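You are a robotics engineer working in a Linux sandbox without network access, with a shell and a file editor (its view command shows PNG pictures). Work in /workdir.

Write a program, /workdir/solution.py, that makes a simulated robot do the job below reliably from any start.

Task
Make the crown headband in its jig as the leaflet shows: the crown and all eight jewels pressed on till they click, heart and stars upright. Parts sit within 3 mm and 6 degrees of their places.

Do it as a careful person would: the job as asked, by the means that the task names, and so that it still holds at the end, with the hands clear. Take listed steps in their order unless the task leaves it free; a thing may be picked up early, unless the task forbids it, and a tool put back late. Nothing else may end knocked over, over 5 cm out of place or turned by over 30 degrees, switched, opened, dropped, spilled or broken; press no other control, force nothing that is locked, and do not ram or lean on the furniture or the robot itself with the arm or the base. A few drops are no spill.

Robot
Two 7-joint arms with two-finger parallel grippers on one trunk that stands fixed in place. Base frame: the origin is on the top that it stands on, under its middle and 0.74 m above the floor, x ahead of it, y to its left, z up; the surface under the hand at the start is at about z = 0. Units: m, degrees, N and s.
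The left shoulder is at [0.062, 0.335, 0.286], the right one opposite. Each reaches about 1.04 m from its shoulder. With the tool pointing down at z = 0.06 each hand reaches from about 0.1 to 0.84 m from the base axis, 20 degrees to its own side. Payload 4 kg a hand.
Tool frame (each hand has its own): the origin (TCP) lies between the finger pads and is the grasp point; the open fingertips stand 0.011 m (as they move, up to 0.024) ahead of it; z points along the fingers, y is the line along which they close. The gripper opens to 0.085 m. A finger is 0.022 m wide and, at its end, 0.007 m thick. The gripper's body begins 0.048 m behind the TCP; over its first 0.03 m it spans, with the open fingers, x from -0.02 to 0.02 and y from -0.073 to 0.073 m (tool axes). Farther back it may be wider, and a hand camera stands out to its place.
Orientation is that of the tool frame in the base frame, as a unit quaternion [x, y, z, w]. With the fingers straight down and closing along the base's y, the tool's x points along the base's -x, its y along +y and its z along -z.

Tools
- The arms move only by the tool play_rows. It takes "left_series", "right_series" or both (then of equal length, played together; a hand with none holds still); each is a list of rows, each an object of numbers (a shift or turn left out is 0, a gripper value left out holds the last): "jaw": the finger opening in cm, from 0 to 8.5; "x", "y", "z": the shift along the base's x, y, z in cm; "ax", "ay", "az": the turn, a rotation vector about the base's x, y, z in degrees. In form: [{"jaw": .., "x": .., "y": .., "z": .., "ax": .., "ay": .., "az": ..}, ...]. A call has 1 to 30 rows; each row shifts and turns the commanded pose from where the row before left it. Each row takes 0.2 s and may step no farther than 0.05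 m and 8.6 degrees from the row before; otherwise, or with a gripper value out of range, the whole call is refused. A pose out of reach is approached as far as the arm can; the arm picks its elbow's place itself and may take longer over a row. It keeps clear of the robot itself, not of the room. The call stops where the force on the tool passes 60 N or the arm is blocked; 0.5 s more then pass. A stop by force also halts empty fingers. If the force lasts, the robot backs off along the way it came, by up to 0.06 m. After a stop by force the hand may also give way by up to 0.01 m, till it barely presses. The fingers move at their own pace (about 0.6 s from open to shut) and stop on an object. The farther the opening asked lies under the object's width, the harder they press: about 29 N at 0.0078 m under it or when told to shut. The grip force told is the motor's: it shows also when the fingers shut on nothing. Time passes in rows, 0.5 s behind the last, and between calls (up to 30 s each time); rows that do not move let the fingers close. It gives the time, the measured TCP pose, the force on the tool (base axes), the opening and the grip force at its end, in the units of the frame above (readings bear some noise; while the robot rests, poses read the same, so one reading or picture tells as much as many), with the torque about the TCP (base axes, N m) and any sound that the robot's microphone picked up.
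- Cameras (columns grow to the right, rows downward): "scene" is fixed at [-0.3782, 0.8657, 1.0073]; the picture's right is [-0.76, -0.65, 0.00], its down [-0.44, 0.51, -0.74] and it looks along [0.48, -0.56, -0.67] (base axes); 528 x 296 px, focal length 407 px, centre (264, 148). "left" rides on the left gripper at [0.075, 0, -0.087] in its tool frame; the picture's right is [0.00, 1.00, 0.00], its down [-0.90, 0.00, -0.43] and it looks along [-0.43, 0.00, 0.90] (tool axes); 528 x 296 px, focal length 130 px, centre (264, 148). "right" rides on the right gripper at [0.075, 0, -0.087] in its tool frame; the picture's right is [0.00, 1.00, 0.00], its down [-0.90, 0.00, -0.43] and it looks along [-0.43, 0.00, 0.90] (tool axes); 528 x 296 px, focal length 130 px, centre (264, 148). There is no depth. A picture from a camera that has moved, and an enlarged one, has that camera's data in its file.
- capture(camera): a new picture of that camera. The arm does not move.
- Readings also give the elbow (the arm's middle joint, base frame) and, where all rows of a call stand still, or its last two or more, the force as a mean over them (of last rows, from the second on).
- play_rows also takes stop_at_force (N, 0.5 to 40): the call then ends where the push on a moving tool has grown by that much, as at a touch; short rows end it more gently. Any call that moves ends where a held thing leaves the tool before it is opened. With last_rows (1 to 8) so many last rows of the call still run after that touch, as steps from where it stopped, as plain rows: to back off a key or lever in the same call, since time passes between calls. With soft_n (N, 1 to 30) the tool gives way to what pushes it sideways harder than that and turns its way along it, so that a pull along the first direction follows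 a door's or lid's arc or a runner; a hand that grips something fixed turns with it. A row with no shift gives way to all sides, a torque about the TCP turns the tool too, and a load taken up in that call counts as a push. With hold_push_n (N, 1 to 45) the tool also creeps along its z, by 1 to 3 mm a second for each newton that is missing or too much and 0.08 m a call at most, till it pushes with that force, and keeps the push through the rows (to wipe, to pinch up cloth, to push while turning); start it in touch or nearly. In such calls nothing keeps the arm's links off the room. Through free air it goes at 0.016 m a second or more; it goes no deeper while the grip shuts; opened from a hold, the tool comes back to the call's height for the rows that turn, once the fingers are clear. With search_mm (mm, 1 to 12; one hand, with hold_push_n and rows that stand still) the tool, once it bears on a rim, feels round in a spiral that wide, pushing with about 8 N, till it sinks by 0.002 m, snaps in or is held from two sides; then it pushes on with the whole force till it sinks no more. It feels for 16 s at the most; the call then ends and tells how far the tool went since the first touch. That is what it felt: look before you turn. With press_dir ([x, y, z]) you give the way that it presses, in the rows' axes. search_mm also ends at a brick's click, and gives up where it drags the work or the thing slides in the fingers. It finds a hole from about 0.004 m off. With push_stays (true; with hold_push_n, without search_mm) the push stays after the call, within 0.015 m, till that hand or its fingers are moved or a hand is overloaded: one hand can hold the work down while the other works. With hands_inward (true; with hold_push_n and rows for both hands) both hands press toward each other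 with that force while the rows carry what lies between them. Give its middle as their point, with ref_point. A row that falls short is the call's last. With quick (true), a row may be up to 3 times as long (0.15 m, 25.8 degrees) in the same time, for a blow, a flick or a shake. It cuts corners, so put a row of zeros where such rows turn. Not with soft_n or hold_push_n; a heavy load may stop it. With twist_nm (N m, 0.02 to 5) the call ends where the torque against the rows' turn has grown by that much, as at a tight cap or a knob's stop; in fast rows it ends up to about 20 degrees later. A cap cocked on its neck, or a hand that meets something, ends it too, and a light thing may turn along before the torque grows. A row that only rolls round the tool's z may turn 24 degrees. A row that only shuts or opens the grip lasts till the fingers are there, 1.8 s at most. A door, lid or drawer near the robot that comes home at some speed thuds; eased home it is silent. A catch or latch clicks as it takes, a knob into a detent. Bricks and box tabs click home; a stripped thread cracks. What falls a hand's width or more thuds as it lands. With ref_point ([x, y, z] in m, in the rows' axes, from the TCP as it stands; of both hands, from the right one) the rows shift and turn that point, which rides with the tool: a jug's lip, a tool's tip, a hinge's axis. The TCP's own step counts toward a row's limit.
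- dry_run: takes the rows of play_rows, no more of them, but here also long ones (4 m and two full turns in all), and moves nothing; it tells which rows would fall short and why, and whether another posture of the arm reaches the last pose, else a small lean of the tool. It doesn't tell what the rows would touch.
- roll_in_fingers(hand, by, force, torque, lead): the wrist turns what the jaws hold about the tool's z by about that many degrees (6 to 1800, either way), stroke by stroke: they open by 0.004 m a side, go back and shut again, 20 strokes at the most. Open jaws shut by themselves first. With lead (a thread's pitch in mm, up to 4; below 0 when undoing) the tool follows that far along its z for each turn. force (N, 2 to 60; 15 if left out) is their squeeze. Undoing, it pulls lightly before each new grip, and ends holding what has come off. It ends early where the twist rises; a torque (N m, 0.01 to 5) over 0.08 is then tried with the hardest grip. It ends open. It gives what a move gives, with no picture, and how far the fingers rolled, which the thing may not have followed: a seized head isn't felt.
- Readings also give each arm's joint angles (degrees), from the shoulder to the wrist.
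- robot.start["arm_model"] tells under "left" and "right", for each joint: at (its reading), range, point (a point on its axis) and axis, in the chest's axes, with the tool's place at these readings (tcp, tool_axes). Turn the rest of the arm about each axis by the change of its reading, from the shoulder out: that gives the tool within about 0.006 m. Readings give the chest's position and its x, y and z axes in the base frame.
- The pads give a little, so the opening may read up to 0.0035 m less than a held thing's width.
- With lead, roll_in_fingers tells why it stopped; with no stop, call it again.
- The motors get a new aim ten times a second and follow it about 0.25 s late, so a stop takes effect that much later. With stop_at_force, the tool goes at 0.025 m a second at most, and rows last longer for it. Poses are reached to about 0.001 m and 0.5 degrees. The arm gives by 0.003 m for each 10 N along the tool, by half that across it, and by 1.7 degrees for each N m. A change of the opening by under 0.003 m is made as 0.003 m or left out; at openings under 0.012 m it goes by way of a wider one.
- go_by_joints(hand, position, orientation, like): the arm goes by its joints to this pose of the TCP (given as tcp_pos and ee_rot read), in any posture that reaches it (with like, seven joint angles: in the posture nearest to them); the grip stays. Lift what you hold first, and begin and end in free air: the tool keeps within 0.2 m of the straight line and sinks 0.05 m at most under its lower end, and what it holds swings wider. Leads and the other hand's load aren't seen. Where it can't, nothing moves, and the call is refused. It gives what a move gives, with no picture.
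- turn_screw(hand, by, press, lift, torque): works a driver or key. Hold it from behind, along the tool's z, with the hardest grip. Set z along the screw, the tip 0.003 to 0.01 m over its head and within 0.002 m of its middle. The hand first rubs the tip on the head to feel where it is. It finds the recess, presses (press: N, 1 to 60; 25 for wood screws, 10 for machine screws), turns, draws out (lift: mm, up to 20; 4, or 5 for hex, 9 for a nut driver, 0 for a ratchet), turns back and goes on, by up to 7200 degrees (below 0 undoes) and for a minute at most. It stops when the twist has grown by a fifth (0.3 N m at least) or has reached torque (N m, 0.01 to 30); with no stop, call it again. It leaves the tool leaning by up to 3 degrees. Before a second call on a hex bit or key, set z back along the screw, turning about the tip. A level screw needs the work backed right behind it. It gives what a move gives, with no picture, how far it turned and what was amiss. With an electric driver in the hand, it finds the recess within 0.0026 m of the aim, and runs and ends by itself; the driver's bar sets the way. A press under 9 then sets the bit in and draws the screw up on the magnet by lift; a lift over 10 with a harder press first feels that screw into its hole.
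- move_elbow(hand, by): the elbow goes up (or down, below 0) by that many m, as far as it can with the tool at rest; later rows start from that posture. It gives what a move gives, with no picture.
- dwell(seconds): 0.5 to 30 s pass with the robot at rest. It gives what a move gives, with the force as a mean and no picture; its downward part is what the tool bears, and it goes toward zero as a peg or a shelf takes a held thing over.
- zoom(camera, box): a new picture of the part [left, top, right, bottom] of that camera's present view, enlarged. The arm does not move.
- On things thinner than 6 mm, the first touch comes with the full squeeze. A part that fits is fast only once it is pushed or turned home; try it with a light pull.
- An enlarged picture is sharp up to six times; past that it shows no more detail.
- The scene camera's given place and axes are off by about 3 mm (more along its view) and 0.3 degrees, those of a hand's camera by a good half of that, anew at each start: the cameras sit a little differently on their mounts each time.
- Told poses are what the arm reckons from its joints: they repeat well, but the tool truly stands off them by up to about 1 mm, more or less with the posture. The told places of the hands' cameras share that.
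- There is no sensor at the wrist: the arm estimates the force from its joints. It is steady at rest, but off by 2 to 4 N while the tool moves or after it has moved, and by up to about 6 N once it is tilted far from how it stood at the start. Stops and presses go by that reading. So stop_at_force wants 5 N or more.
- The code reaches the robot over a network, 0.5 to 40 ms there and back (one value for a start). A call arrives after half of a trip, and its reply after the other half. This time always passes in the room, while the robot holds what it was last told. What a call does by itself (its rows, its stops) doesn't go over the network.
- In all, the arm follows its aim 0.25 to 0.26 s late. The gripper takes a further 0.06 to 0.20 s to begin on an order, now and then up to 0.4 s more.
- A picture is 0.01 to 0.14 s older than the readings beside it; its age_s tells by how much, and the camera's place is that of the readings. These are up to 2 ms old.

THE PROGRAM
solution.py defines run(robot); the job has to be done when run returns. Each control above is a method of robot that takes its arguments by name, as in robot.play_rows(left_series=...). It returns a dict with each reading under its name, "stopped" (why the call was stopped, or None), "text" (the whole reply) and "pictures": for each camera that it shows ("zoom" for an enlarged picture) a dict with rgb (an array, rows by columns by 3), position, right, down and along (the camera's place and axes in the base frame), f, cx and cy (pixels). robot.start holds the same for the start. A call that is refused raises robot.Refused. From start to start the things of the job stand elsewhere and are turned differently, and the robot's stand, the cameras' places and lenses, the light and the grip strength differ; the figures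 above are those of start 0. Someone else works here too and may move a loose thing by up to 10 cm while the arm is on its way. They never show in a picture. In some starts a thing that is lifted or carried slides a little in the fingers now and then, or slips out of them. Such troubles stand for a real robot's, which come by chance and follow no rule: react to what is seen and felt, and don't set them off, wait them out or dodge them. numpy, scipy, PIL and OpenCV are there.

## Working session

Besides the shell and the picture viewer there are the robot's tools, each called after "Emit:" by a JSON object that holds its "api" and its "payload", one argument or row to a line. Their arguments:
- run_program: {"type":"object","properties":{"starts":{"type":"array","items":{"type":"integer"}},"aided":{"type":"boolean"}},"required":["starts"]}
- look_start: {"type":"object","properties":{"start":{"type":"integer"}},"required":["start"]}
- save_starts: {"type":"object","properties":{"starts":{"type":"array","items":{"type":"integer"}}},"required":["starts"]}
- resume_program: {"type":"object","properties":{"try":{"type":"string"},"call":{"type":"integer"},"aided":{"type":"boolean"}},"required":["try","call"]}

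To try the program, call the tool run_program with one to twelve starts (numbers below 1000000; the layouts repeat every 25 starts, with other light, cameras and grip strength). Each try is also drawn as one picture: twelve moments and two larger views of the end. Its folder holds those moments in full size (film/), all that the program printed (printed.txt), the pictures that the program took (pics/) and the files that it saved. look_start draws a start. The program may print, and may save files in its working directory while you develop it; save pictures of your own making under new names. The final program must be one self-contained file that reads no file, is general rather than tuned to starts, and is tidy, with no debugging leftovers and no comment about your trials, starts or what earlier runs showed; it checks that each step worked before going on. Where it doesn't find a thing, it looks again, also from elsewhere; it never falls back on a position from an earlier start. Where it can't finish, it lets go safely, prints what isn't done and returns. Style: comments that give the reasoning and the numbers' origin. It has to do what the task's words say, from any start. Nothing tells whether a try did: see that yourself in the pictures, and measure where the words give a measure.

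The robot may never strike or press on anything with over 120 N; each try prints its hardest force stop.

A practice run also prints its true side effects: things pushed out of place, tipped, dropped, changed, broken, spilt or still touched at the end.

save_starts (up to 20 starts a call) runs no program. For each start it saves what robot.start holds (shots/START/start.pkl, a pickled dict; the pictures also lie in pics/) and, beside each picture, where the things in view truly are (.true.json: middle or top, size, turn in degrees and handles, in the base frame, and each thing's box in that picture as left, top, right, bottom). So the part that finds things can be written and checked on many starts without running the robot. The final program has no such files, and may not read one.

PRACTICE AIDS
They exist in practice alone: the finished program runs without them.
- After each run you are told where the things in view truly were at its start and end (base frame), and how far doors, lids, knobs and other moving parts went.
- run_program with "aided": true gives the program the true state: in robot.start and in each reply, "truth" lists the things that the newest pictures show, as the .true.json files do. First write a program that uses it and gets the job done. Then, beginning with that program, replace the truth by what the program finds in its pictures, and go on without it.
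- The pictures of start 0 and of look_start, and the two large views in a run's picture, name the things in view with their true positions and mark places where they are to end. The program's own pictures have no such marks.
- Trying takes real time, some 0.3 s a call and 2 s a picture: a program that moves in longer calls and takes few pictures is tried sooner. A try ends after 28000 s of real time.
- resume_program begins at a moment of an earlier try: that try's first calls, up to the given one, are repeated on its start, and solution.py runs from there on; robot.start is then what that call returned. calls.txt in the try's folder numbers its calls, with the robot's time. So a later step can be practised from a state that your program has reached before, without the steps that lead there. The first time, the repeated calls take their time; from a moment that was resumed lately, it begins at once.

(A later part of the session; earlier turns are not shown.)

```bash
cd /workdir && cat src/p3_vision.py
```

```text
# ---------------------------------------------------------------------------------------------
# Pictures
# ---------------------------------------------------------------------------------------------

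WIDTH, HEIGHT = 528, 296
# The hand camera's nominal frame (right, down, along) in the tool frame.
CAMERA = pose((0.075, 0, -0.087), unit(np.array([[0, 1, 0], [-0.903, 0, -0.43], [-0.43, 0, 0.903]])).T)


def told_frame(picture):
    u, _, v = np.linalg.svd(np.c_[picture['right'], picture['down'], picture['along']])
    return pose(picture['position'], u @ v)


def white_balance(rgb):
    """Gains that make the table and walls grey; they fill most of a wide picture."""
    pixels = rgb.reshape(-1, 3).astype(np.float32)
    top = pixels.max(axis=1)
    plain = (top > 60) & (top < 245) & (top - pixels.min(axis=1) < 0.25 * top)
    if plain.sum() < 500:
        return np.ones(3, np.float32)
    return 1 / np.median(pixels[plain] / pixels[plain].mean(axis=1, keepdims=True), axis=0)


def ramp(x, zero, one):
    return np.clip((x - zero) / (one - zero), 0, 1)


class View:
    """A picture and the frame of its camera. For a hand camera, also the tool's pose and opening."""

    def __init__(self, picture, frame, gains, tool=None, opening=None):
        self.frame, self.tool, self.opening = frame, tool, opening
        self.f, self.centre = picture['f'], np.array([picture['cx'], picture['cy']])
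        self.rgb = picture['rgb'].astype(np.float32) * gains
        self.glare = ramp(picture['rgb'][..., :2].min(axis=2).astype(np.float32), 225, 245)
        self.hue, saturation, self.value = cv2.split(cv2.cvtColor(cv2.GaussianBlur(self.rgb, (0, 0), 0.7),
                                                                  cv2.COLOR_RGB2HSV))
        # Near black, grain alone would give a strong colour.
        self.saturation = saturation * self.value / (self.value + 8)

    @property
    def eye(self):
        return self.frame[:3, 3]

    def project(self, points):
        p = (np.asarray(points) - self.eye) @ self.frame[:3, :3]
        return self.centre + self.f * p[..., :2] / np.maximum(p[..., 2:], 1e-3)

    def inside(self, uv, border=2):
        return ((uv > border) & (uv < np.array(self.rgb.shape[1::-1]) - border)).all(axis=-1)

    def sample(self, image, uv, border=cv2.BORDER_CONSTANT):
        uv = (uv - 0.5).astype(np.float32)  # a pixel's middle lies at +0.5
        return cv2.remap(image, uv[..., 0], uv[..., 1], cv2.INTER_LINEAR, borderMode=border)

    def colour(self, hue, spread=16):
        """0 to 1: how far each pixel has this clear hue. The greys and the wood have none."""
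        return ramp(np.abs(wrap(self.hue - hue)), spread + 8, spread - 4) * ramp(self.saturation, 0.18, 0.38)

    def gold(self):
        """Gold has the wood's hue but twice its saturation; where it mirrors a lamp it burns out."""
        deep = ramp(np.abs(self.hue - 42), 26, 16) * ramp(self.saturation, 0.52, 0.66)
        burnt = self.glare * (0.6 + 0.4 * ramp(self.saturation, 0.1, 0.25))
        return np.maximum(deep, burnt).astype(np.float32)


# ---------------------------------------------------------------------------------------------
# Finding things roughly
# ---------------------------------------------------------------------------------------------

def plan_grid(plane, half, step):
    """Points on a square in a frame's xy plane; columns run along its x and rows along its y."""
    ticks = np.arange(-round(half / step), round(half / step) + 1) * step
    x, y = np.meshgrid(ticks, ticks)
    return apply(plane, np.dstack([x, y, 0 * x]))


def stencil(polygons, yaw, step, rim):
    """A kernel that gives the mean inside the shape less the mean in a rim around it."""
    reach = int((max(np.linalg.norm(p, axis=1).max() for p in polygons) * MM + rim) / step) + 2
    fine = np.zeros((3 * (2 * reach + 1),) * 2, np.uint8)
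    for p in polygons:
        corners = (p @ turn('z', yaw)[:2, :2].T * MM / step + reach) * 3 + 1
        cv2.fillPoly(fine, [np.round(corners * 16).astype(np.int32)], 1, shift=4)
    around = (fine == 0) & (cv2.distanceTransform(1 - fine, cv2.DIST_L2, 3) < 3 * rim / step)
    kernel = fine / fine.sum() - around / around.sum()
    return cv2.resize(kernel.astype(np.float32), None, fx=1 / 3, fy=1 / 3, interpolation=cv2.INTER_AREA) * 9


def match_shape(plan, plane, step, polygons, yaws, rim, count=1, apart=0.015):
    """The best places of a shape in a map sampled on plan_grid: a list of (score, pose)."""
    scores = np.array([cv2.filter2D(plan, -1, stencil(polygons, yaw, step, rim), borderType=cv2.BORDER_CONSTANT)
                       for yaw in yaws])
    best, middle, found = scores.max(axis=0), len(plan) // 2, []
    for _ in range(count):
        row, col = np.unravel_index(best.argmax(), best.shape)
        yaw = yaws[scores[:, row, col].argmax()]
        found.append((float(best[row, col]), plane @ flat((col - middle) * step, (row - middle) * step, 0, yaw)))
        cv2.circle(best, (int(col), int(row)), int(apart / step), -1, -1)
    return found


def on_leaflet(spots):
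    return apply(turn('x', LEAFLET_SLOPE), np.c_[np.array(spots) * MM, np.zeros(len(spots))])


def find_leaflet(views):
    """The leaflet's pose: where its coloured spots fall on colour and its blank ones on white."""
    spots = on_leaflet(LEAFLET_COLOURED + LEAFLET_BLANK)
    count = len(LEAFLET_COLOURED)
    maps = [(ndimage.gaussian_filter(ramp(v.saturation, 0.12, 0.35), 2),
             ndimage.gaussian_filter(ramp(v.saturation, 0.3, 0.12) * ramp(v.value, 60, 130), 2)) for v in views]

    def search(xs, ys, yaws):
        places = np.array([(x, y, 0) for x in xs for y in ys])
        results = []
        for yaw in yaws:
            frame = turn('z', yaw)
            points = places[:, None] + apply(frame, spots)
            normal = (frame @ turn('x', LEAFLET_SLOPE))[:3, 2]
            score = 0
            for view, (coloured, blank) in zip(views, maps):
                uv = view.project(points)
                facing = ramp(unit(view.eye - points.mean(axis=1)) @ normal, 0.15, 0.4)
                score = score + facing * (view.sample(coloured, uv[:, :count]).mean(axis=1)
                                          * view.sample(blank, uv[:, count:]).mean(axis=1))
            results.append((score.max(), *places[score.argmax(), :2], yaw))
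        return max(results)

    _, x, y, yaw = search(np.arange(0.1, 0.7, 0.01), np.arange(-0.6, 0.6, 0.01), np.arange(-170, 0, 4))
    around = np.linspace(-0.012, 0.012, 9)
    score, x, y, yaw = search(x + around, y + around, yaw + np.arange(-4, 5))
    return flat(x, y, 0, yaw) if score > 0.25 else None


def clear_of_leaflet(view, leaflet):
    """A picture mask without the leaflet, whose drawings look like the parts."""
    mask = np.ones(view.value.shape, np.float32)
    if leaflet is not None:
        w, top = LEAFLET_HALF_WIDTH, LEAFLET_HEIGHT / np.tan(np.radians(LEAFLET_SLOPE))
        # Drawn as many points, because a part of it may lie behind the camera.
        face = np.array([(x, s * top, s * LEAFLET_HEIGHT) for x in np.linspace(-w, w, 15)
                         for s in np.linspace(0, 1, 12)])
        face = apply(leaflet, face)
        face = face[(face - view.eye) @ view.frame[:3, 2] > 0.02]
        if len(face) > 2:
            cv2.fillConvexPoly(mask, cv2.convexHull(view.project(face).clip(-5000, 5000).astype(np.int32)), 0)
    return mask


def search_views(views, leaflet, feature, plane, half, step, polygons, yaws, rim, count=1):
    """match_shape in each of the views; the best (score, pose) come first."""
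    grid, found = plan_grid(plane, half, step), []
    for view in views:
        plan = view.sample(feature(view).astype(np.float32) * clear_of_leaflet(view, leaflet), view.project(grid))
        found += match_shape(plan, plane, step, polygons, yaws, rim, count)
    return sorted(found, key=lambda f: -f[0])


# ---------------------------------------------------------------------------------------------
# Measuring things by their edges
# ---------------------------------------------------------------------------------------------

def find_edges(view, T, outline, reach, strength):
    """Look across each edge point of the outline at pose T, up to reach pixels to either side.

    strength turns colour profiles (inside to outside) into edge strengths. Returns the edge's
    place in the picture, the outward direction there, and whether an edge was found.
    """
    points = apply(T, outline.points)
    uv = view.project(points)
    along = unit(view.project(points + 1e-4 * outline.along @ T[:3, :3].T) - uv)
    across = np.c_[along[:, 1], -along[:, 0]]
    outward = view.project(points + 1e-4 * outline.outward @ T[:3, :3].T) - uv
    across *= np.sign((outward * across).sum(axis=1))[:, None]
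    step, pad = 0.25, 10
    offsets = np.arange(-round(reach / step) - pad, round(reach / step) + pad + 1) * step
    line = uv[:, None] + offsets[:, None] * across[:, None]
    profile = sum(view.sample(view.rgb, line + side * along[:, None], cv2.BORDER_REPLICATE) for side in (-1, 0, 1)) / 3
    s = strength(profile)
    peak = s[:, pad:-pad].argmax(axis=1) + pad
    before, top, after = (s[np.arange(len(s)), peak + k] for k in (-1, 0, 1))
    offset = offsets[peak] + step * 0.5 * (before - after) / np.minimum(before - 2 * top + after, -1e-6)
    # 1.5 grey levels a pixel is about the most that grain alone gives after this smoothing.
    found = (top >= before) & (top >= after) & (top > 1.5) & view.inside(uv, 3)
    return uv + np.where(found, offset, 0)[:, None] * across, across, found


def slope(profile):
    """Change per pixel along profiles that are sampled four times a pixel."""
    return 4 * ndimage.gaussian_filter1d(profile, 3, axis=1, order=1)


def any_edge(profile):
    return np.linalg.norm(slope(profile), axis=2)


def gold_edge(profile):
    """Where gold ends. It tells gold from wood, but lies up to two pixels toward the darker side."""
    red, blue = profile[..., 0], profile[..., 2]
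    return -200 * slope((red - blue) / (red + blue + 20))


def hue_edge(hue):
    """Where a hue ends; blind to the white glints on the rims."""
    axis = cv2.cvtColor(np.float32([[[hue, 1, 1]]]), cv2.COLOR_HSV2RGB)[0, 0]
    axis = unit(axis - axis.mean())
    return lambda profile: -slope(profile @ axis)


def fit_outline(views, T, outline, stages, leeway, usable=None):
    """Move pose T till the outline lies on the edges in all views.

    stages: (reach in m, strength) from coarse to fine. leeway: how far T is expected to be off,
    in mm along and degrees about its own axes. usable(view, T): which points can be seen.
    Returns the pose and the share of the usable points that have an edge within 0.35 mm.
    """
    scale = np.r_[np.array(leeway[:3]) * MM, np.radians(leeway[3:])]
    x = np.zeros(6)
    for reach, strength in stages:
        now, seen, total = T @ nudge(x * scale), [], 0
        for view in views:
            keep = view.inside(view.project(apply(now, outline.points)), 3)
            if usable:
                keep &= usable(view, now)
            if keep.sum() < 5:
                continue
            part = outline.where(keep)
            per_metre = view.f / max(0.02, (now[:3, 3] - view.eye) @ view.frame[:3, 2])
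            uv, across, found = find_edges(view, now, part, max(1.5, reach * per_metre), strength)
            seen.append((view, part.points[found], uv[found], across[found] / per_metre))
            total += keep.sum()
        if sum(len(s[1]) for s in seen) < 12:
            return T, 0.0

        def misses(x):
            at = T @ nudge(x * scale)
            return np.concatenate([((v.project(apply(at, p)) - uv) * across).sum(axis=1) for v, p, uv, across in seen])

        # Neighbouring points err together, so all of them count as about 25 independent ones.
        noise, weight = max(0.12 * MM, reach / 5), 25 / sum(len(s[1]) for s in seen)

        def residuals(x):
            r = misses(x) / noise
            return np.r_[np.sign(r) * np.sqrt(weight * np.log1p(r * r)), x * min(1.0, 0.12 * MM / noise) ** 0.5]

        x = least_squares(residuals, x, method='lm', max_nfev=120).x
    return T @ nudge(x * scale), float((np.abs(misses(x)) < 0.35 * MM).sum() / total)


def hidden_by_hand(view, points):
    """Which points a finger covers: the line of sight passes its 22 mm width beside the gap."""
    eye, p = apply(inv(view.tool), view.eye), apply(inv(view.tool), points)
    near, far = (eye + np.clip((x - eye[0]) / np.minimum(p[:, :1] - eye[0], -1e-6), 0, 1) * (p - eye)
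                 for x in (0.012, -0.012))
    beside = np.maximum(np.abs(near[:, 1]), np.abs(far[:, 1])) > view.opening / 2 - 1 * MM
    return (p[:, 0] < 0.012) & (near[:, 2] < tip_ahead(view.opening) + 1.5 * MM) & beside


def colour_map(kind):
    return View.gold if kind is CROWN else lambda view: view.colour(kind.hue)


def match_part(view, kind, guess, spread):
    """The best (score, pose) of a part within about spread of the guess, at any turn."""
    step, rim = (2 * MM, 8 * MM) if kind is CROWN else (0.7 * MM, 3 * MM)
    plane = guess @ turn('z', -yaw_of(guess))
    plan = view.sample(colour_map(kind)(view).astype(np.float32), view.project(plan_grid(plane, kind.radius + spread, step)))
    return match_shape(plan, plane, step, kind.polygons, np.arange(0, kind.symmetry, 6), rim)[0]


def hidden_by_jewels(view, T, points, jewels):
    """Which points of the crown at T lie behind one of its jewels, each taken as a round post."""
    eye, hidden = apply(inv(T), view.eye), np.zeros(len(points), bool)
    for kind, place in jewels:
        for height in (0.5 * SETTING, SETTING, SETTING + STONE):
            passing = points + (eye - points) * height / eye[2]
            hidden |= np.linalg.norm(passing[:, :2] - place[:2, 3], axis=1) < kind.radius + 0.7 * MM
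    return hidden


def fit_part(views, kind, guess, reach, leeway, jewels=()):
    """fit_outline for a part whose edges lie within reach of the guess."""
    def usable(view, T):
        points = apply(T, kind.outline.points)
        keep = ~hidden_by_hand(view, points)
        if kind is CROWN:
            # Where the camera sees the plate's side, gold meets gold and the edge can't be trusted.
            keep &= (unit(view.eye - points) * (kind.outline.outward @ T[:3, :3].T)).sum(axis=1) < 0.07
            keep &= ~hidden_by_jewels(view, T, kind.outline.points, jewels)
        return keep

    reaches = [r * MM for r in (9, 6, 4, 2.5, 1.5, 1.0, 0.7, 0.7) if r * MM <= reach]
    if kind is CROWN:
        stages = [(r, gold_edge if r > 2 * MM else any_edge) for r in reaches]
    else:
        stages = [(r, hue_edge(kind.hue)) for r in reaches]
    return fit_outline(views, guess, kind.outline, stages, leeway, usable)


def pad_outline(half_gap):
    """Edges of the open finger pads as the hand's camera sees them, in the tool frame.

    They come from a joint fit to many cameras' pictures. Each edge's outward direction points
    from its darker to its lighter side: the pad is black, its flank grey, the room lighter.
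    """
    edges = [((11, 2.5, 7.0), (11, 5.5, 7.0), (0, 0, 1), 5),  # the flank's tip
             ((11, 6.65, -24), (11, 6.65, 0), (0, -1, 0), 14),  # the flank's outer edge
             ((11, 1.54, -24), (11, 1.54, 5), (0, 1, 0), 14),  # the flank's inner edge
             ((11, 2.5, -26.9), (11, 6.0, -26.9), (0, 0, 1), 5),  # the flank's root
             ((-11, 0.09, -20), (-11, 0.09, 3), (-1, 0, 0), 12),  # the pad's far edge
             ((-5, 0, 10.4), (5, 0, 10.4), (0, 0, 1), 8)]  # the pad's tip
    points, along, outward = [], [], []
    for side in ([1, 1, 1], [1, -1, 1]):
        for a, b, lighter, count in edges:
            points += list((np.linspace(a, b, count) * MM + [0, half_gap, 0]) * side)
            along += [unit(np.subtract(b, a) * side)] * count
            outward += [np.multiply(lighter, side)] * count
    return Outline(points, along, outward)


def calibrate_mount(picture, opening):
    """The camera's true frame in the tool frame, from a picture of the open fingers, and the fit's quality."""
    view, pads = View(picture, CAMERA, np.ones(3, np.float32)), pad_outline(opening / 2)
    # The mount is off by 1.5 mm or so: try shifts up to four times that for contrast across the edges.
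    grey = cv2.GaussianBlur(view.rgb.mean(axis=2), (0, 0), 1)
    ticks = np.arange(-6, 6.1, 0.5) * MM
    shifts = np.array([(x, y, z) for x in ticks for y in ticks for z in ticks])
    light, dark = (view.sample(grey, view.project(shifts[:, None] + pads.points + side * 0.8 * MM * pads.outward))
                   for side in (1, -1))
    start = pose(shifts[(light - dark).clip(-15, 15).sum(axis=1).argmax()])
    stages = [(reach * MM, lambda profile: slope(profile.mean(axis=2))) for reach in (1.2, 0.8, 0.5, 0.5)]
    T, quality = fit_outline([view], start, pads, stages, (10, 10, 10, 0.6, 0.6, 0.6))
    return inv(T) @ CAMERA, quality
```

```bash
cd /workdir && cat src/p4_arm.py
```

```text
# ---------------------------------------------------------------------------------------------
# The arms
# ---------------------------------------------------------------------------------------------

# Link lengths from the arm model: shoulder to elbow, elbow to wrist, wrist to TCP.
UPPER_ARM, FOREARM, WRIST_TO_TCP = 0.4208, 0.3145, 0.3095
# The elbow's stop keeps the wrist 0.243 m from the shoulder; stretched it reaches 0.735 m.
WRIST_RANGE = (0.256, 0.715)
FULL_OPENING = 0.085
# The hand as balls in the tool frame (x, y, z, radius): fingers, knuckles, body, wrist, camera.
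HAND_BALLS = np.array([(0, s * 0.045, -0.005, 0.016) for s in (-1, 1)] + [(0, s * 0.052, -0.06, 0.024) for s in (-1, 1)]
                      + [(0, 0, -z, 0.048) for z in (0.11, 0.17, 0.24, 0.31)] + [(0.08, 0, -0.10, 0.032)])


class Trouble(Exception):
    """A step has not worked."""


def tip_ahead(opening):
    """How far the fingertips stand ahead of the TCP. They swing on 57 mm links, from 10.4 mm when open."""
    return np.sqrt(0.05715 ** 2 - (opening / 2 - 0.0052) ** 2) - 0.0329


class Arm:
    """One arm with its gripper and camera."""

    def __init__(self, robot, side):
        self.robot, self.side = robot, side
        model = robot.start['arm_model'][side]
        self.chest = pose(robot.start['chest position'], np.array(robot.start['chest axes']).T)
        self.axes, self.points = unit(np.array(model['axis'], float)), np.array(model['point'], float)
        self.model_joints = np.array(model['at'])
        self.model_tool = pose(model['tcp'], np.array(model['tool_axes']).T)
        self.shoulder = apply(self.chest, (*self.points[0, :2], self.points[1, 2]))
        # Stretched upward, the joints turn about z and y alternately; the two arms differ in sign.
        links = self.links(np.zeros(7))
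        self.signs = np.sign([(T[:3, :3] @ axis).sum() for T, axis in zip(links, self.axes)])
        self.mount, self.gains, self.focal = CAMERA, np.ones(3, np.float32), robot.start['pictures'][side]['f']
        self.read(robot.start)
        self.aim, self.clicked = self.tool, False

    def links(self, joints):
        T, frames = self.chest, []
        for axis, point, angle in zip(self.axes, self.points, np.radians(joints - self.model_joints)):
            T = T @ pose(point) @ nudge(np.r_[0, 0, 0, axis * angle]) @ pose(-point)
            frames.append(T)
        return frames

    def tool_at(self, joints):
        return self.links(joints)[-1] @ self.model_tool

    def joints_for(self, T):
        """Joint angles with the elbow straight up, or None where T is out of reach or near a stop."""
        wrist = apply(T, (0, 0, -WRIST_TO_TCP)) - self.shoulder
        far = np.linalg.norm(wrist)
        if not WRIST_RANGE[0] < far < WRIST_RANGE[1]:
            return None
        swing = np.degrees(np.arctan2(wrist[1], wrist[0]))
        lift = np.degrees(np.arccos(wrist[2] / far)
                          - np.arccos((UPPER_ARM ** 2 + far ** 2 - FOREARM ** 2) / (2 * UPPER_ARM * far)))
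        bend = np.degrees(np.arccos((far ** 2 - UPPER_ARM ** 2 - FOREARM ** 2) / (2 * UPPER_ARM * FOREARM)))
        rest = inv(turn('z', swing) @ turn('y', lift + bend)) @ T @ turn('z', 180)
        twist, tip, roll = Rotation.from_matrix(rest[:3, :3]).as_euler('ZYZ', degrees=True)
        if abs(roll) > 160 or abs(twist) > 80 or not 10 < tip < 110:
            return None
        return self.signs * [swing, lift, 0, bend, twist, tip, roll]

    def read(self, reply):
        self.reply = reply
        self.tool = pose(reply[self.side + '_tcp_pos'], Rotation.from_quat(reply[self.side + '_ee_rot']).as_matrix())
        self.opening = reply[self.side + '_width']
        self.force = np.array(reply[self.side + '_ft_force'])
        self.joints = np.array(reply[self.side + '_joint angles'])

    def play(self, rows, **options):
        """Play rows; True if they ran to their end. A stop leaves the commanded pose where the tool is."""
        self.read(self.robot.play_rows(**{self.side + '_series': rows}, **options))
        self.clicked |= any(sound in self.reply['text'] for sound in ('snap', 'click'))
        if self.reply['stopped']:
            self.aim = self.tool
        return not self.reply['stopped']

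    def move(self, goal, step=0.02, opening=None, **options):
        """Go straight to goal in rows of this length, and let the arm settle there."""
        way, rotation = goal[:3, 3] - self.aim[:3, 3], turn_between(self.aim, goal)
        count = int(np.clip(np.ceil(max(np.linalg.norm(way) / step, np.linalg.norm(rotation) / 5)), 1, 29))
        row = dict(zip(('x', 'y', 'z', 'ax', 'ay', 'az'), (np.r_[100 * way, rotation] / count).tolist()))
        if opening is not None:
            row['jaw'] = 100 * float(opening)
        self.aim = goal
        return self.play([row] * count + [{'z': 0.0}], **options)

    def grip(self, opening):
        return self.play([{'jaw': 100 * float(opening)}, {'z': 0.0}, {'z': 0.0}])

    def swing_to(self, goal):
        """Go by the joints. Long turns in rows would let the elbow drift down toward the table."""
        self.read(self.robot.go_by_joints(
            hand=self.side, position=goal[:3, 3].tolist(), like=self.joints_for(goal).tolist(),
            orientation=Rotation.from_matrix(goal[:3, :3]).as_quat().tolist()))
        self.aim = goal
        return self.play([{'z': 0.0}]) and np.linalg.norm(self.tool[:3, 3] - goal[:3, 3]) < 5 * MM

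    def view_of(self, picture):
        # The told camera axes give the tool's orientation to more digits than its quaternion does.
        tool = pose(self.tool[:3, 3], (told_frame(picture) @ inv(CAMERA))[:3, :3])
        return View(picture, tool @ self.mount, self.gains, tool, self.opening)

    def look_around(self):
        picture = self.robot.capture(camera=self.side)['pictures'][self.side]
        self.gains = white_balance(picture['rgb'])
        return self.view_of(picture)

    def zoom(self, middle, factor):
        half = np.array([WIDTH, HEIGHT]) / (2 * factor)
        middle = np.clip(middle, half, (WIDTH, HEIGHT) - half)
        box = np.r_[middle - half, middle + half].clip(0, (WIDTH, HEIGHT) * 2)
        return self.robot.zoom(camera=self.side, box=box.tolist())['pictures']['zoom']

    def look_at(self, T, half_x, half_y):
        """The largest picture of a rectangle about frame T; beyond six times it would gain nothing."""
        p = apply(inv(self.tool @ self.mount) @ T, [(i * half_x, j * half_y, 0) for i in (-1, 1) for j in (-1, 1)])
        uv = self.focal * p[:, :2] / np.maximum(p[:, 2:], 0.01) + (WIDTH / 2, HEIGHT / 2)
        factor = np.clip(((WIDTH, HEIGHT) / (np.ptp(uv, axis=0) + 4)).min(), 1, 6)
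        return self.view_of(self.zoom((uv.min(axis=0) + uv.max(axis=0)) / 2, factor))

    def calibrate(self):
        """Measure the camera's mount on the open fingers, which lie just under the picture's middle."""
        mount, quality = calibrate_mount(self.zoom((WIDTH / 2, HEIGHT / 2 + 51), 3), self.opening)
        if quality > 0.6:
            self.mount = mount
        return quality > 0.6


class Room:
    """What the hands have to keep clear of: the leaflet, the camera pole and the arms' own bases."""

    def __init__(self, leaflet, arms):
        self.to_leaflet = inv(leaflet)
        # Upright cylinders (x, y, radius, height): the pole's foot, the pole, the two bases.
        self.posts = np.array([(0, 0, 0.065, 0.10), (0, 0, 0.025, 1.0)]
                              + [(*arm.shoulder[:2], 0.05, 0.33) for arm in arms])

    def clearance(self, T, balls=HAND_BALLS):
        centres = apply(T, balls[:, :3])
        x, y, z = apply(self.to_leaflet, centres).T
        slope = np.radians(LEAFLET_SLOPE)
        leaflet = np.max([z * np.cos(slope) - y * np.sin(slope), np.abs(x) - LEAFLET_HALF_WIDTH,
                          z - LEAFLET_HEIGHT, y - LEAFLET_DEPTH], axis=0)
        posts = np.maximum(np.linalg.norm(centres[:, None, :2] - self.posts[:, :2], axis=2) - self.posts[:, 2],
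                           centres[:, 2:] - self.posts[:, 3])
        return (np.minimum(leaflet, posts.min(axis=1)) - balls[:, 3]).min()
```

```bash
cd /workdir && cat src/p5_job.py; cat my/dbg.py
```

```text
# ---------------------------------------------------------------------------------------------
# The job
# ---------------------------------------------------------------------------------------------

HIGH = 0.33  # a TCP height that clears the leaflet
HOVER = 0.09  # over a grip for the first close look: the camera sees the whole crown past the fingers
NEAR = 0.03  # for the second look; the two lines of sight differ by 12 degrees, which gives the height
CARRY_Z = 0.055  # a carried part's underside passes the tallest thing on the jig by 15 mm
JAW_GAP = 4 * MM  # room for each finger beside a part
TOUCH = 8  # N; the force estimate wanders by up to 4 N while the arm moves
FIRM = 32  # N; push fits take 30 N at the most
ATTEMPTS = 6


def raised(T, by):
    return shift(z=by) @ T


def distance(A, B):
    return np.linalg.norm(A[:3, 3] - B[:3, 3])


def angle(A, B):
    return np.linalg.norm(turn_between(A, B))


def turned_like(T, model, symmetry):
    """Of a symmetric part's equal poses, the one nearest to the model."""
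    off = yaw_of(inv(model) @ T)
    return T @ turn('z', wrap(off, symmetry) - off)


class Plan:
    """How a part is taken and set: hold is the tool's pose in the part's frame."""

    def __init__(self, kind, arm, grip, hold, part, spin):
        self.kind, self.arm, self.grip, self.hold = kind, arm, grip, hold
        self.part, self.spin = part, spin  # spin: how the part's frame ends up turned on its seat
        self.open = min(FULL_OPENING, grip.width + 2 * JAW_GAP)


def tool_on(kind, grip, flip, lean):
    """The tool's pose in a part's frame. The pads' lowest corner stays 1.5 mm over the part's underside."""
    tips = -kind.thick + 1.5 * MM + PAD_WIDTH / 2 * MM * abs(np.sin(np.radians(lean)))
    return grip.frame @ shift(z=tips) @ turn('z', flip) @ turn('y', lean) @ DOWN @ shift(z=-tip_ahead(grip.width))


class Job:
    def __init__(self, robot):
        self.robot = robot
        self.arms = [Arm(robot, 'left'), Arm(robot, 'right')]
        self.arm = self.arms[0]  # the one at work
        self.room = self.leaflet = self.tab = self.crown = None
        self.views = []  # the latest wide pictures of the loose parts
        self.emptied = []  # where those pictures still show a part that has been taken since
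        self.measured_from = None  # the arm, and the tool's pose, that last measured the place to be filled
        self.failed = []  # tool poses from which a pick has not worked
        self.done = []  # (kind, place in the crown's frame) of the jewels that are on
        self.holding = None

    # ----- getting about -----

    def travel(self, arm, goal, balls=HAND_BALLS):
        """Swing to goal, by way of poses just so much higher that the hand stays clear."""
        for height in np.arange(0, HIGH + 0.04, 0.03):
            up, over = (raised(T, max(0, height - T[2, 3])) for T in (arm.aim, goal))
            first, last = arm.joints_for(up) if up is not arm.aim else arm.joints, arm.joints_for(over)
            if last is None:
                continue
            if first is None or distance(up, arm.aim) == 0:
                up, first = arm.aim, arm.joints
            path = [arm.tool_at(q) for q in np.linspace(first, last, 15)]
            gaps = [self.room.clearance(T, balls) for T in path]
            if (min(gaps) > min(0.03, gaps[0], gaps[-1]) - 5 * MM
                    and min(T[2, 3] for T in path) > min(up[2, 3], over[2, 3]) - 0.012):
                break
        else:
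            raise Trouble('no clear way for the %s arm' % arm.side)
        if distance(up, arm.aim) > 0 and not arm.move(up):
            raise Trouble('the hand was stopped on its way up')
        if not arm.swing_to(over) or (distance(over, goal) > 0 and not arm.move(goal)):
            raise Trouble('the hand was stopped on its way')

    def take_over(self, arm, places):
        """Make this the arm at work, and park the other one away from its lines to these places."""
        self.arm, other = arm, self.arms[arm is self.arms[0]]
        lines = np.concatenate([np.linspace(arm.shoulder, T[:3, 3], 12) for T in places])[:, :2]

        def room_at(T):
            return min(0.3, np.linalg.norm(lines - T[:2, 3], axis=1).min())

        spots = [pose((*other.shoulder[:2], HIGH)) @ turn('z', swing) @ shift(0.27) @ turn('z', 180) @ DOWN
                 for swing in range(-75, 76, 15)]
        # Walls stand about 0.45 m behind the tab and 0.65 m to its right.
        spots = [T for T in spots if (apply(inv(self.tab), T[:3, 3])[:2] < (0.53, 0.33)).all()]
        best = max(spots, key=lambda T: room_at(T) - 0.05 * distance(T, other.tool))
        if other.tool[2, 3] < HIGH - 0.03 or room_at(other.tool) < room_at(best) - 0.02:
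            self.travel(other, best)

    def strain(self, arm, T):
        """(cost, joints) for working at tool pose T and looking from above it; None if that can't be done."""
        joints = arm.joints_for(T)
        if joints is None or arm.joints_for(raised(T, HOVER)) is None:
            return None
        gap = self.room.clearance(T)
        # One unit of cost is worth a degree of lean.
        return (400 * max(0, 0.03 - gap) + max(0, joints[3] - 140), joints) if gap > -0.01 else None

    def choose(self, kind, part, seat, view=None):
        """The best arm, grip and lean that serve both where the part lies and on its seat.

        Near its own shoulder an arm can't hold the tool upright. It then leans about the line
        on which the fingers close, so the pads still lie flat and the part stays level.
        """
        best, lowest = None, np.inf
        spins = [turn('z', a) for a in range(0, 360, kind.symmetry)]
        for lean in sorted(range(-21, 22, 3), key=abs):
            for arm, grip, flip in product(self.arms, kind.grips, (0, 180)):
                hold = tool_on(kind, grip, flip, lean)
                base = abs(lean) + abs(grip.across) / 12
                if base >= lowest:
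                    continue
                picks, places = ([(spin, *s) for spin in spins if (s := self.strain(arm, T @ spin @ hold))]
                                 for T in (part, seat))
                for (start, cost_1, joints_1), (end, cost_2, joints_2) in product(picks, places):
                    tool = part @ start @ hold
                    cost = (base + cost_1 + cost_2 + np.abs(joints_1 - joints_2).sum() / 80
                            + np.abs(joints_1 - arm.joints).sum() / 160
                            + 3 * (not self.is_measured(kind, arm, seat @ end @ hold))
                            + 15 * sum(distance(tool, T) < 0.02 and angle(tool, T) < 25 for T in self.failed))
                    if view is not None:
                        cost += 8 * self.wood_under_fingers(view, part @ grip.frame, grip.width)
                    if cost < lowest:
                        best, lowest = Plan(kind, arm, grip, hold, part @ start, end), cost
        if best is None:
            raise Trouble('neither arm can take the %s to its place' % kind.name)
        return best

    @staticmethod
    def wood_under_fingers(view, frame, width):
        """The table is grey, so colour beside the crown is wood, which may stand in a finger's way."""
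        spots = [(x * MM, side * (width / 2 + y * MM), -5 * MM)
                 for x in range(-10, 11, 4) for y in (3, 7, 11) for side in (-1, 1)]
        return (view.sample(view.saturation, view.project(apply(frame, spots))[None]) > 0.25).mean()

    # ----- finding things -----

    def survey(self):
        """Raise the hands, calibrate their cameras, and find the leaflet and the band."""
        for arm in self.arms:
            # A hand may start astride the leaflet's top edge, so it first goes straight up.
            arm.move(raised(arm.tool, max(0, HIGH - 0.02 - arm.tool[2, 3])), 0.04, FULL_OPENING)
        scene = self.robot.start['pictures']['scene']
        views = [View(scene, told_frame(scene), white_balance(scene['rgb']))]
        pending = list(self.arms)
        for x, y in ((0.275, 0.18), (0.33, 0.28), (0.22, 0.22)):
            for arm in self.arms[::-1]:
                arm.move(shift(x, np.copysign(y, arm.shoulder[1]), HIGH) @ DOWN, 0.04)
            pending = [arm for arm in pending if not arm.calibrate()]
            self.views = [arm.look_around() for arm in self.arms]
            views += self.views
            self.leaflet = find_leaflet(views)
            score, self.tab = search_views(views[1:], self.leaflet, lambda view: view.colour(BAND_HUE),
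                                           shift(0.3, 0, TAB_Z), 0.6, 3 * MM, [BAND, TAB_CORNERS],
                                           np.arange(0, 360, 6), 6 * MM)[0]
            if self.leaflet is not None and score > 0.25 and not pending:
                break
        if self.leaflet is None or score < 0.2:
            raise Trouble('the leaflet or the band was not found')
        self.room = Room(self.leaflet, self.arms)
        self.views += [arm.look_at(shift(0.25, arm.tool[1, 3]), 0.15, 0.35) for arm in self.arms]

    def lookouts(self, last_seen):
        """Yields wide pictures: first those at hand, then new ones from along the table."""
        yield self.views
        spots = [self.tab @ shift(x, -0.04, 0.17) for x in (0, 0.22, -0.22, 0.42, -0.42)]
        for yaws in ((90, 270), (0, 180)):
            for spot in sorted(spots, key=lambda T: distance(T, last_seen)):
                ways = [(s[0] + 3 * (arm is not self.arm), arm, T) for arm in self.arms
                        for T in (spot @ turn('z', yaw) @ DOWN for yaw in yaws) if (s := self.strain(arm, T))]
                if ways:
                    _, arm, T = min(ways, key=lambda way: way[0])
                    self.take_over(arm, [T])
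                    self.travel(arm, T)
                    self.views = [arm.look_around(), arm.look_at(raised(T, -T[2, 3]) @ shift(0.03), 0.11, 0.16)]
                    self.emptied = []
                    yield self.views

    def locate(self, kind, last_seen):
        """Where a loose part of this kind lies, to within a centimetre or two."""
        step, rim, turn_step = (4 * MM, 10 * MM, 10) if kind is CROWN else (2 * MM, 5 * MM, 36)
        for views in self.lookouts(last_seen):
            taken = [self.crown @ place for _, place in self.done] + self.emptied
            found = search_views(views, self.leaflet, colour_map(kind), shift(*self.tab[:2, 3], kind.rest_z), 0.55, step,
                                 kind.polygons, np.arange(0, kind.symmetry, turn_step), rim, 1 if kind is CROWN else 4)
            for score, T in found:
                if score > 0.45 and all(np.linalg.norm(T[:2, 3] - A[:2, 3]) > 0.025 for A in taken):
                    return T
        raise Trouble('no %s is to be seen' % kind.name)

    def measure_tab(self, plan):
        """Measure the tab from the pose in which the crown will be set, so that the arm's errors cancel."""
        arm, edge = plan.arm, hue_edge(BAND_HUE)
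        self.travel(arm, raised(self.tab @ CROWN_SEAT @ plan.hold, HOVER))
        view = arm.look_at(self.tab @ shift(y=-0.03), 0.07, 0.06)
        plane = shift(*self.tab[:3, 3])
        _, tab = search_views([view], None, lambda v: v.colour(BAND_HUE), plane, 0.16, 1.5 * MM, [BAND, TAB_CORNERS],
                              yaw_of(self.tab) + np.arange(-14, 15, 2), 5 * MM)[0]
        views = []
        for height, reaches in ((HOVER, (4, 2.5, 1.5, 1)), (NEAR, (1.5, 1))):
            arm.move(raised(tab @ CROWN_SEAT @ plan.hold, height))
            views.append(arm.look_at(tab, 0.03, 0.014))
            stages = [(r * MM, edge) for r in reaches] + [(0.6 * MM, any_edge)]
            tab, quality = fit_outline(views, tab, TAB_OUTLINE, stages, (5, 5, 0.5, 0.1, 0.1, 3))
            if quality < 0.5:
                raise Trouble("the band's tab was not made out")
        self.tab, self.measured_from = tab, (arm, arm.tool)
        arm.move(raised(arm.aim, HOVER - NEAR))

    def measure_crown(self, arm, tool):
        """Measure the crown on the jig from two heights over this tool pose; the arm ends at the upper one.

        The band has a millimetre of play in the jig, so each press shifts the crown a little;
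        its height and tilt stay. Returns close pictures of the jewel that was set last.
        """
        views, close = [], []
        for height in (NEAR + 0.01, HOVER):
            arm.move(raised(tool, height), opening=FULL_OPENING)
            views.append(arm.look_at(self.crown, 0.074, 0.05))
            close += [arm.look_at(self.crown @ place, 0.016, 0.016) for _, place in self.done[-1:]]
        level = flat(*self.crown[:3, 3], yaw_of(self.crown))
        crown, quality = fit_part(views, CROWN, level, 4 * MM, (3, 3, 0.15 if self.done else 0.4, 0.1, 0.1, 3), self.done)
        if quality < 0.5:
            raise Trouble('the crown was not made out on the jig')
        self.crown, self.measured_from = crown, (arm, tool)
        return close

    def seat(self, place):
        return self.tab @ CROWN_SEAT if place is None else self.crown @ place

    def is_measured(self, kind, arm, tool):
        return bool(self.measured_from) and self.measured_from[0] is arm and (
            kind is not CROWN or angle(self.measured_from[1], tool) < 90)

    def prepare(self, plan, place):
        """Have the seat measured by the arm that will fill it; True if the arm had to go there."""
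        arm, tool = plan.arm, self.seat(place) @ plan.spin @ plan.hold
        self.take_over(arm, [plan.part, tool])
        if self.is_measured(plan.kind, arm, tool):
            return False
        if place is None:
            self.measure_tab(plan)
        else:
            self.travel(arm, raised(tool, HOVER))
            self.measure_crown(arm, tool)
        return True

    # ----- picking -----

    def sight(self, plan):
        """From above the part: a new wide picture, and the part's pose fitted in a close one."""
        arm, kind = plan.arm, plan.kind
        self.views, self.emptied = [arm.look_around()], []
        score, part = match_part(arm.look_at(plan.part, kind.radius + 0.02, kind.radius + 0.02), kind, plan.part, 0.025)
        if score < 0.45:
            raise Trouble('the %s is no longer where it was seen' % kind.name)
        view = arm.look_at(part, kind.radius + 0.008, kind.radius + 0.008)
        if kind is CROWN:
            part, quality = fit_part([view], kind, part, 9 * MM, (10, 10, 12, 12, 12, 6))
        else:
            part, quality = fit_part([view], kind, part, 2.5 * MM, (5, 5, 3, 0.3, 0.3, 10))
        if quality < 0.4:
            self.failed.append(plan.part @ plan.hold)
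            raise Trouble('the %s was not made out' % kind.name)
        return part, view

    def pick(self, kind, rough, place):
        """Take the part. Returns the plan, with hold as the part really sits in the fingers."""
        plan = self.choose(kind, rough, self.seat(place))
        for _ in range(3):
            self.prepare(plan, place)
            arm = plan.arm
            self.travel(arm, raised(plan.part @ plan.hold, HOVER))
            part, view = self.sight(plan)
            plan = self.choose(kind, part, self.seat(place), view if kind is CROWN else None)
            if plan.arm is arm and not self.prepare(plan, place):
                break
        if angle(arm.aim, plan.part @ plan.hold) > 20:
            self.travel(arm, raised(plan.part @ plan.hold, HOVER))
        # Two more looks, the last with the fingers round the part: it may have been moved meanwhile.
        views, tilt = [view], 10 if kind is CROWN else 0.3
        for height, reach in ((NEAR, 4 * MM), (0, 1.5 * MM)):
            goal = plan.part @ shift(z=height) @ plan.hold
            if height:
                arm.move(goal, opening=plan.open)
            elif not arm.move(goal, 0.005, stop_at_force=TOUCH) and distance(arm.tool, goal) > 1.5 * MM:
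                self.failed.append(goal)
                raise Trouble('something is in the way of the fingers at the ' + kind.name)
            views.append(arm.look_at(plan.part, kind.radius + 0.005, kind.radius + 0.005))
            plan.part, _ = fit_part(views, kind, plan.part, reach, (5, 5, 5, tilt, tilt, 10))
            if fit_part(views[-1:], kind, plan.part, 1 * MM, (0.3,) * 6)[1] < 0.35:
                self.views = []
                raise Trouble('the %s has moved' % kind.name)
        goal = plan.part @ plan.hold
        if distance(arm.aim, goal) > 0.7 * MM:
            arm.move(goal, 0.002, stop_at_force=TOUCH)
        arm.grip(max(0.0, plan.grip.width - 0.012))  # the full squeeze comes at 8 mm under the width
        self.holding, self.emptied = plan, [plan.part]
        if abs(arm.opening - plan.grip.width) > 2.5 * MM:
            self.failed.append(goal)
            raise Trouble('the fingers did not close squarely on the ' + kind.name)
        plan.hold = inv(plan.part) @ arm.tool
        self.check_hold(plan, (2, 2, 0.2, 0.2, 0.2, 8) if kind is not CROWN else (3,) * 6)
        return plan

    def check_hold(self, plan, leeway):
        """Measure how the part sits in the fingers now."""
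        arm, kind = plan.arm, plan.kind
        if abs(arm.opening - plan.grip.width) > 4 * MM:
            raise Trouble('the %s has slipped out of the fingers' % kind.name)
        guess = arm.tool @ inv(plan.hold)
        if kind is CROWN:
            views = [arm.look_at(guess @ shift(x), 0.04, 0.05) for x in (-0.036, 0.036)]
        else:
            views = [arm.look_at(guess, 0.016, 0.016)]
        part, quality = fit_part(views, kind, guess, 4 * MM if kind is CROWN else 2.5 * MM, leeway)
        if quality < 0.35:
            raise Trouble('the %s was not made out in the fingers' % kind.name)
        plan.hold = inv(part) @ views[0].tool

    # ----- setting -----

    def press(self, arm, home):
        """Bring the tool down to home and push till it clicks; returns whether it did.

        The joints stick by up to a millimetre, so the aim is corrected by the readings on the last
        free millimetres. The arm is a spring of 1.4 to 3 N/mm: aiming deeper raises the push.
        """
        bias = np.zeros(3)
        for height in (11, 9, 7.5, 6.5):
            arm.move(pose(bias) @ raised(home, height * MM), 0.003)
            miss = (home - arm.tool)[:3, 3] * (1, 1, 0)
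            if np.linalg.norm(miss) < 0.25 * MM:
                break
            bias += 0.8 * miss
        idle, arm.clicked = arm.force[2], False
        for depth in np.arange(-2, 30, 2.5) * MM:
            arm.move(pose(bias) @ raised(home, -depth), 0.0015)
            push, short = arm.force[2] - idle, arm.tool[2, 3] - home[2, 3]
            # Pegs and studs slide in freely till 1.5 mm from home; a part that stands higher has missed.
            if arm.clicked or push > (FIRM if short < 3 * MM else TOUCH):
                break
        # Ease off, or the tool would plunge to its aim when the fingers let go.
        arm.move(pose(bias) @ raised(home, arm.tool[2, 3] - home[2, 3]), 0.005)
        return arm.clicked

    def place(self, plan, place):
        """Carry the part to its seat, press it home, let go and check it."""
        arm, kind = plan.arm, plan.kind
        seat = self.seat(place) @ plan.spin
        under = kind.thick + (7 * MM if kind is CROWN else 0)
        balls = np.r_[HAND_BALLS, [(*inv(plan.hold)[:3, 3], kind.radius)]]
        arm.move(raised(arm.aim, max(0.02, CARRY_Z + under - plan.part[2, 3])), 0.01)
        if abs(arm.opening - plan.grip.width) > 4 * MM:
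            raise Trouble('the %s has slipped out of the fingers' % kind.name)
        self.travel(arm, raised(seat @ plan.hold, CARRY_Z + under - seat[2, 3]), balls)
        leeway = (3,) * 6 if kind is CROWN else (0.7, 0.7, 1.5, 0.2, 0.2, 5)
        for _ in range(2):
            arm.move(raised(seat @ plan.hold, 0.016), 0.008)
            self.check_hold(plan, leeway)
            if self.press(arm, seat @ plan.hold):
                break
        else:
            raise Trouble('the %s did not click' % kind.name)
        arm.grip(plan.open)
        self.holding = None
        tool = arm.aim
        arm.move(raised(tool, 0.016), 0.008)
        if place is None:
            self.crown = seat
        else:
            self.done.append((kind, place))
        close = self.measure_crown(arm, tool)
        if place is not None:
            seat = self.crown @ place @ plan.spin
            part, quality = fit_part(close, kind, seat, 2.5 * MM, (3, 3, 0.5, 0.2, 0.2, 8))

    def let_go(self):
        """After trouble: set down what is held where it was taken, open the fingers and rise."""
        arm, plan = self.arm, self.holding
        self.holding = None
        if plan and arm.opening > plan.grip.width - 6 * MM:
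            goal = plan.part @ plan.hold
            if distance(arm.aim, goal) > 0.01:
                arm.move(raised(arm.aim, max(0.0, 0.10 - arm.aim[2, 3])), 0.01)
                self.travel(arm, raised(goal, 0.06))
                arm.move(goal, 0.005, stop_at_force=TOUCH)
        if plan:
            arm.grip(plan.open)
            self.views = []
        arm.move(raised(arm.aim, max(0.0, 0.12 - arm.aim[2, 3])), 0.01)
        arm.grip(FULL_OPENING)

    def attach(self, kind, place=None):
        """Put one part on, trying again after trouble; returns whether it is on."""
        last_seen, self.failed = self.tab, []
        count = len(self.done)
        for _ in range(ATTEMPTS):
            try:
                last_seen = self.locate(kind, last_seen)
                self.place(self.pick(kind, last_seen, place), place)
                return True
            except (Trouble, self.robot.Refused) as trouble:
                print('Trouble:', trouble)
                self.let_go()
                if len(self.done) > count or (place is None and self.crown is not None):
                    return True
        return False


def run(robot):
    job = Job(robot)
    job.survey()
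    if job.attach(CROWN):
        for kind, (x, y) in STEPS:
            if not job.attach(kind, shift(x * MM, y * MM, SETTING)):
                print('Not done:', kind.name)
                break
    job.arm.move(raised(job.arm.aim, 0.05))

# ---- debugging wrappers (not part of the final program) ----
import pickle, sys, time
np.set_printoptions(suppress=True, linewidth=200, precision=2)
LOG = open('log.txt', 'w'); FITS = []
def P(*a): print(*a, file=LOG, flush=True)
def show(T): return f"{(T[:3,3]*1000).round(1)} yaw {yaw_of(T):.1f} tilt {min(tilt_of(T),180-tilt_of(T)):.1f}"
def diff(A, B):
    D = inv(B) @ A
    return f"{(D[:3,3]*1000).round(2)} {Rotation.from_matrix(D[:3,:3]).as_rotvec(degrees=True).round(2)}"
def slim(v): return dict(rgb=(v.rgb.clip(0, 255) + .5).astype(np.uint8), frame=v.frame, tool=v.tool, opening=v.opening, f=v.f, centre=v.centre)
_fit = fit_part
def fit_part(views, kind, guess, reach, leeway, *a):
    T, q = _fit(views, kind, guess, reach, leeway, *a); who = sys._getframe(1).f_code.co_name
    P(f'   fit#{len(FITS)} {who} {kind.name[:6]} n={len(views)} q={q:.2f} d={diff(T, guess)} | {show(T)}')
    for v in views:
        if not hasattr(v, 'slim'): v.slim = slim(v)
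    FITS.append((who, kind.name, [v.slim for v in views], guess, reach, leeway, T, q))
    return T, q
_match = match_part
def match_part(view, kind, guess, spread):
    s, T = _match(view, kind, guess, spread); P(f'   match {s:.2f} {show(T)}'); return s, T
_play = Arm.play
def play(self, rows, **o):
    ok = _play(self, rows, **o); t = self.reply['text']
    who = sys._getframe(2).f_code.co_name
    if who == 'press': P(f'      aim {self.aim[2,3]*1000:.1f} at {(self.tool[:3,3]*1000).round(1)} F {self.force} w {self.opening*1000:.1f}', 'SNAP' if 'heard' in t else '')
    extra = [l for l in t.split('\n') if not l.startswith(('left_', 'right_', 'chest', 't:', 'left joints', 'right joints')) and 'heard: snap' != l.strip()]
    if extra or (who != 'press' and 'heard' in t): P('   !!', who, self.reply['t'], [l[:150] for l in t.split('\n') if not l.startswith(('left_', 'right_', 'chest', 't:', 'left joints', 'right joints'))])
    return ok
Arm.play = play
def _wrap(name, fmt):
    f = getattr(Job, name)
    def g(self, *a, **k):
        try: r = f(self, *a, **k)
        except Exception as e:
            if name in ('pick', 'place', 'locate', 'survey', 'let_go'): P(' TROUBLE', name, repr(e)[:200], f"t={self.arm.reply['t']}")
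            raise
        P(fmt(self, r, *a)); return r
    setattr(Job, name, g)
_wrap('survey', lambda s, r: f'survey leaflet {show(s.leaflet)} tab {show(s.tab)} mounts {[diff(a.mount, CAMERA) for a in s.arms]}')
_wrap('locate', lambda s, r, k, *a: f'== {k.name} t={s.arm.reply["t"]} {show(r)}')
_wrap('choose', lambda s, r, *a: f'  plan {r.arm.side} across {r.grip.across} tool {show(r.part @ r.hold)} spin {yaw_of(r.spin):.0f} gap {s.room.clearance(r.part @ r.hold):.3f} {s.room.clearance(a[2] @ r.spin @ r.hold):.3f}')
_wrap('measure_tab', lambda s, r, *a: f'  tab {show(s.tab)}')
_wrap('pick', lambda s, r, *a: f'  picked w {r.arm.opening*1000:.1f}/{r.grip.width*1000:.1f} grip {r.arm.reply[r.arm.side + "_grip_force"]}')
_wrap('place', lambda s, r, *a: f'  placed t={s.arm.reply["t"]}')
_wrap('let_go', lambda s, r, *a: f'  let go')
_press = Job.press
def press(self, arm, home, *a):
    P(f'    home {(home[:3,3]*1000).round(1)} q {arm.joints}'); r = _press(self, arm, home, *a); P(f'    PRESS {r} {((arm.tool-home)[:3,3]*1000).round(1)}'); return r
Job.press = press
_run = run
def run(robot):
    try: _run(robot)
    finally: pickle.dump(FITS, open('fits.pkl', 'wb'))
```

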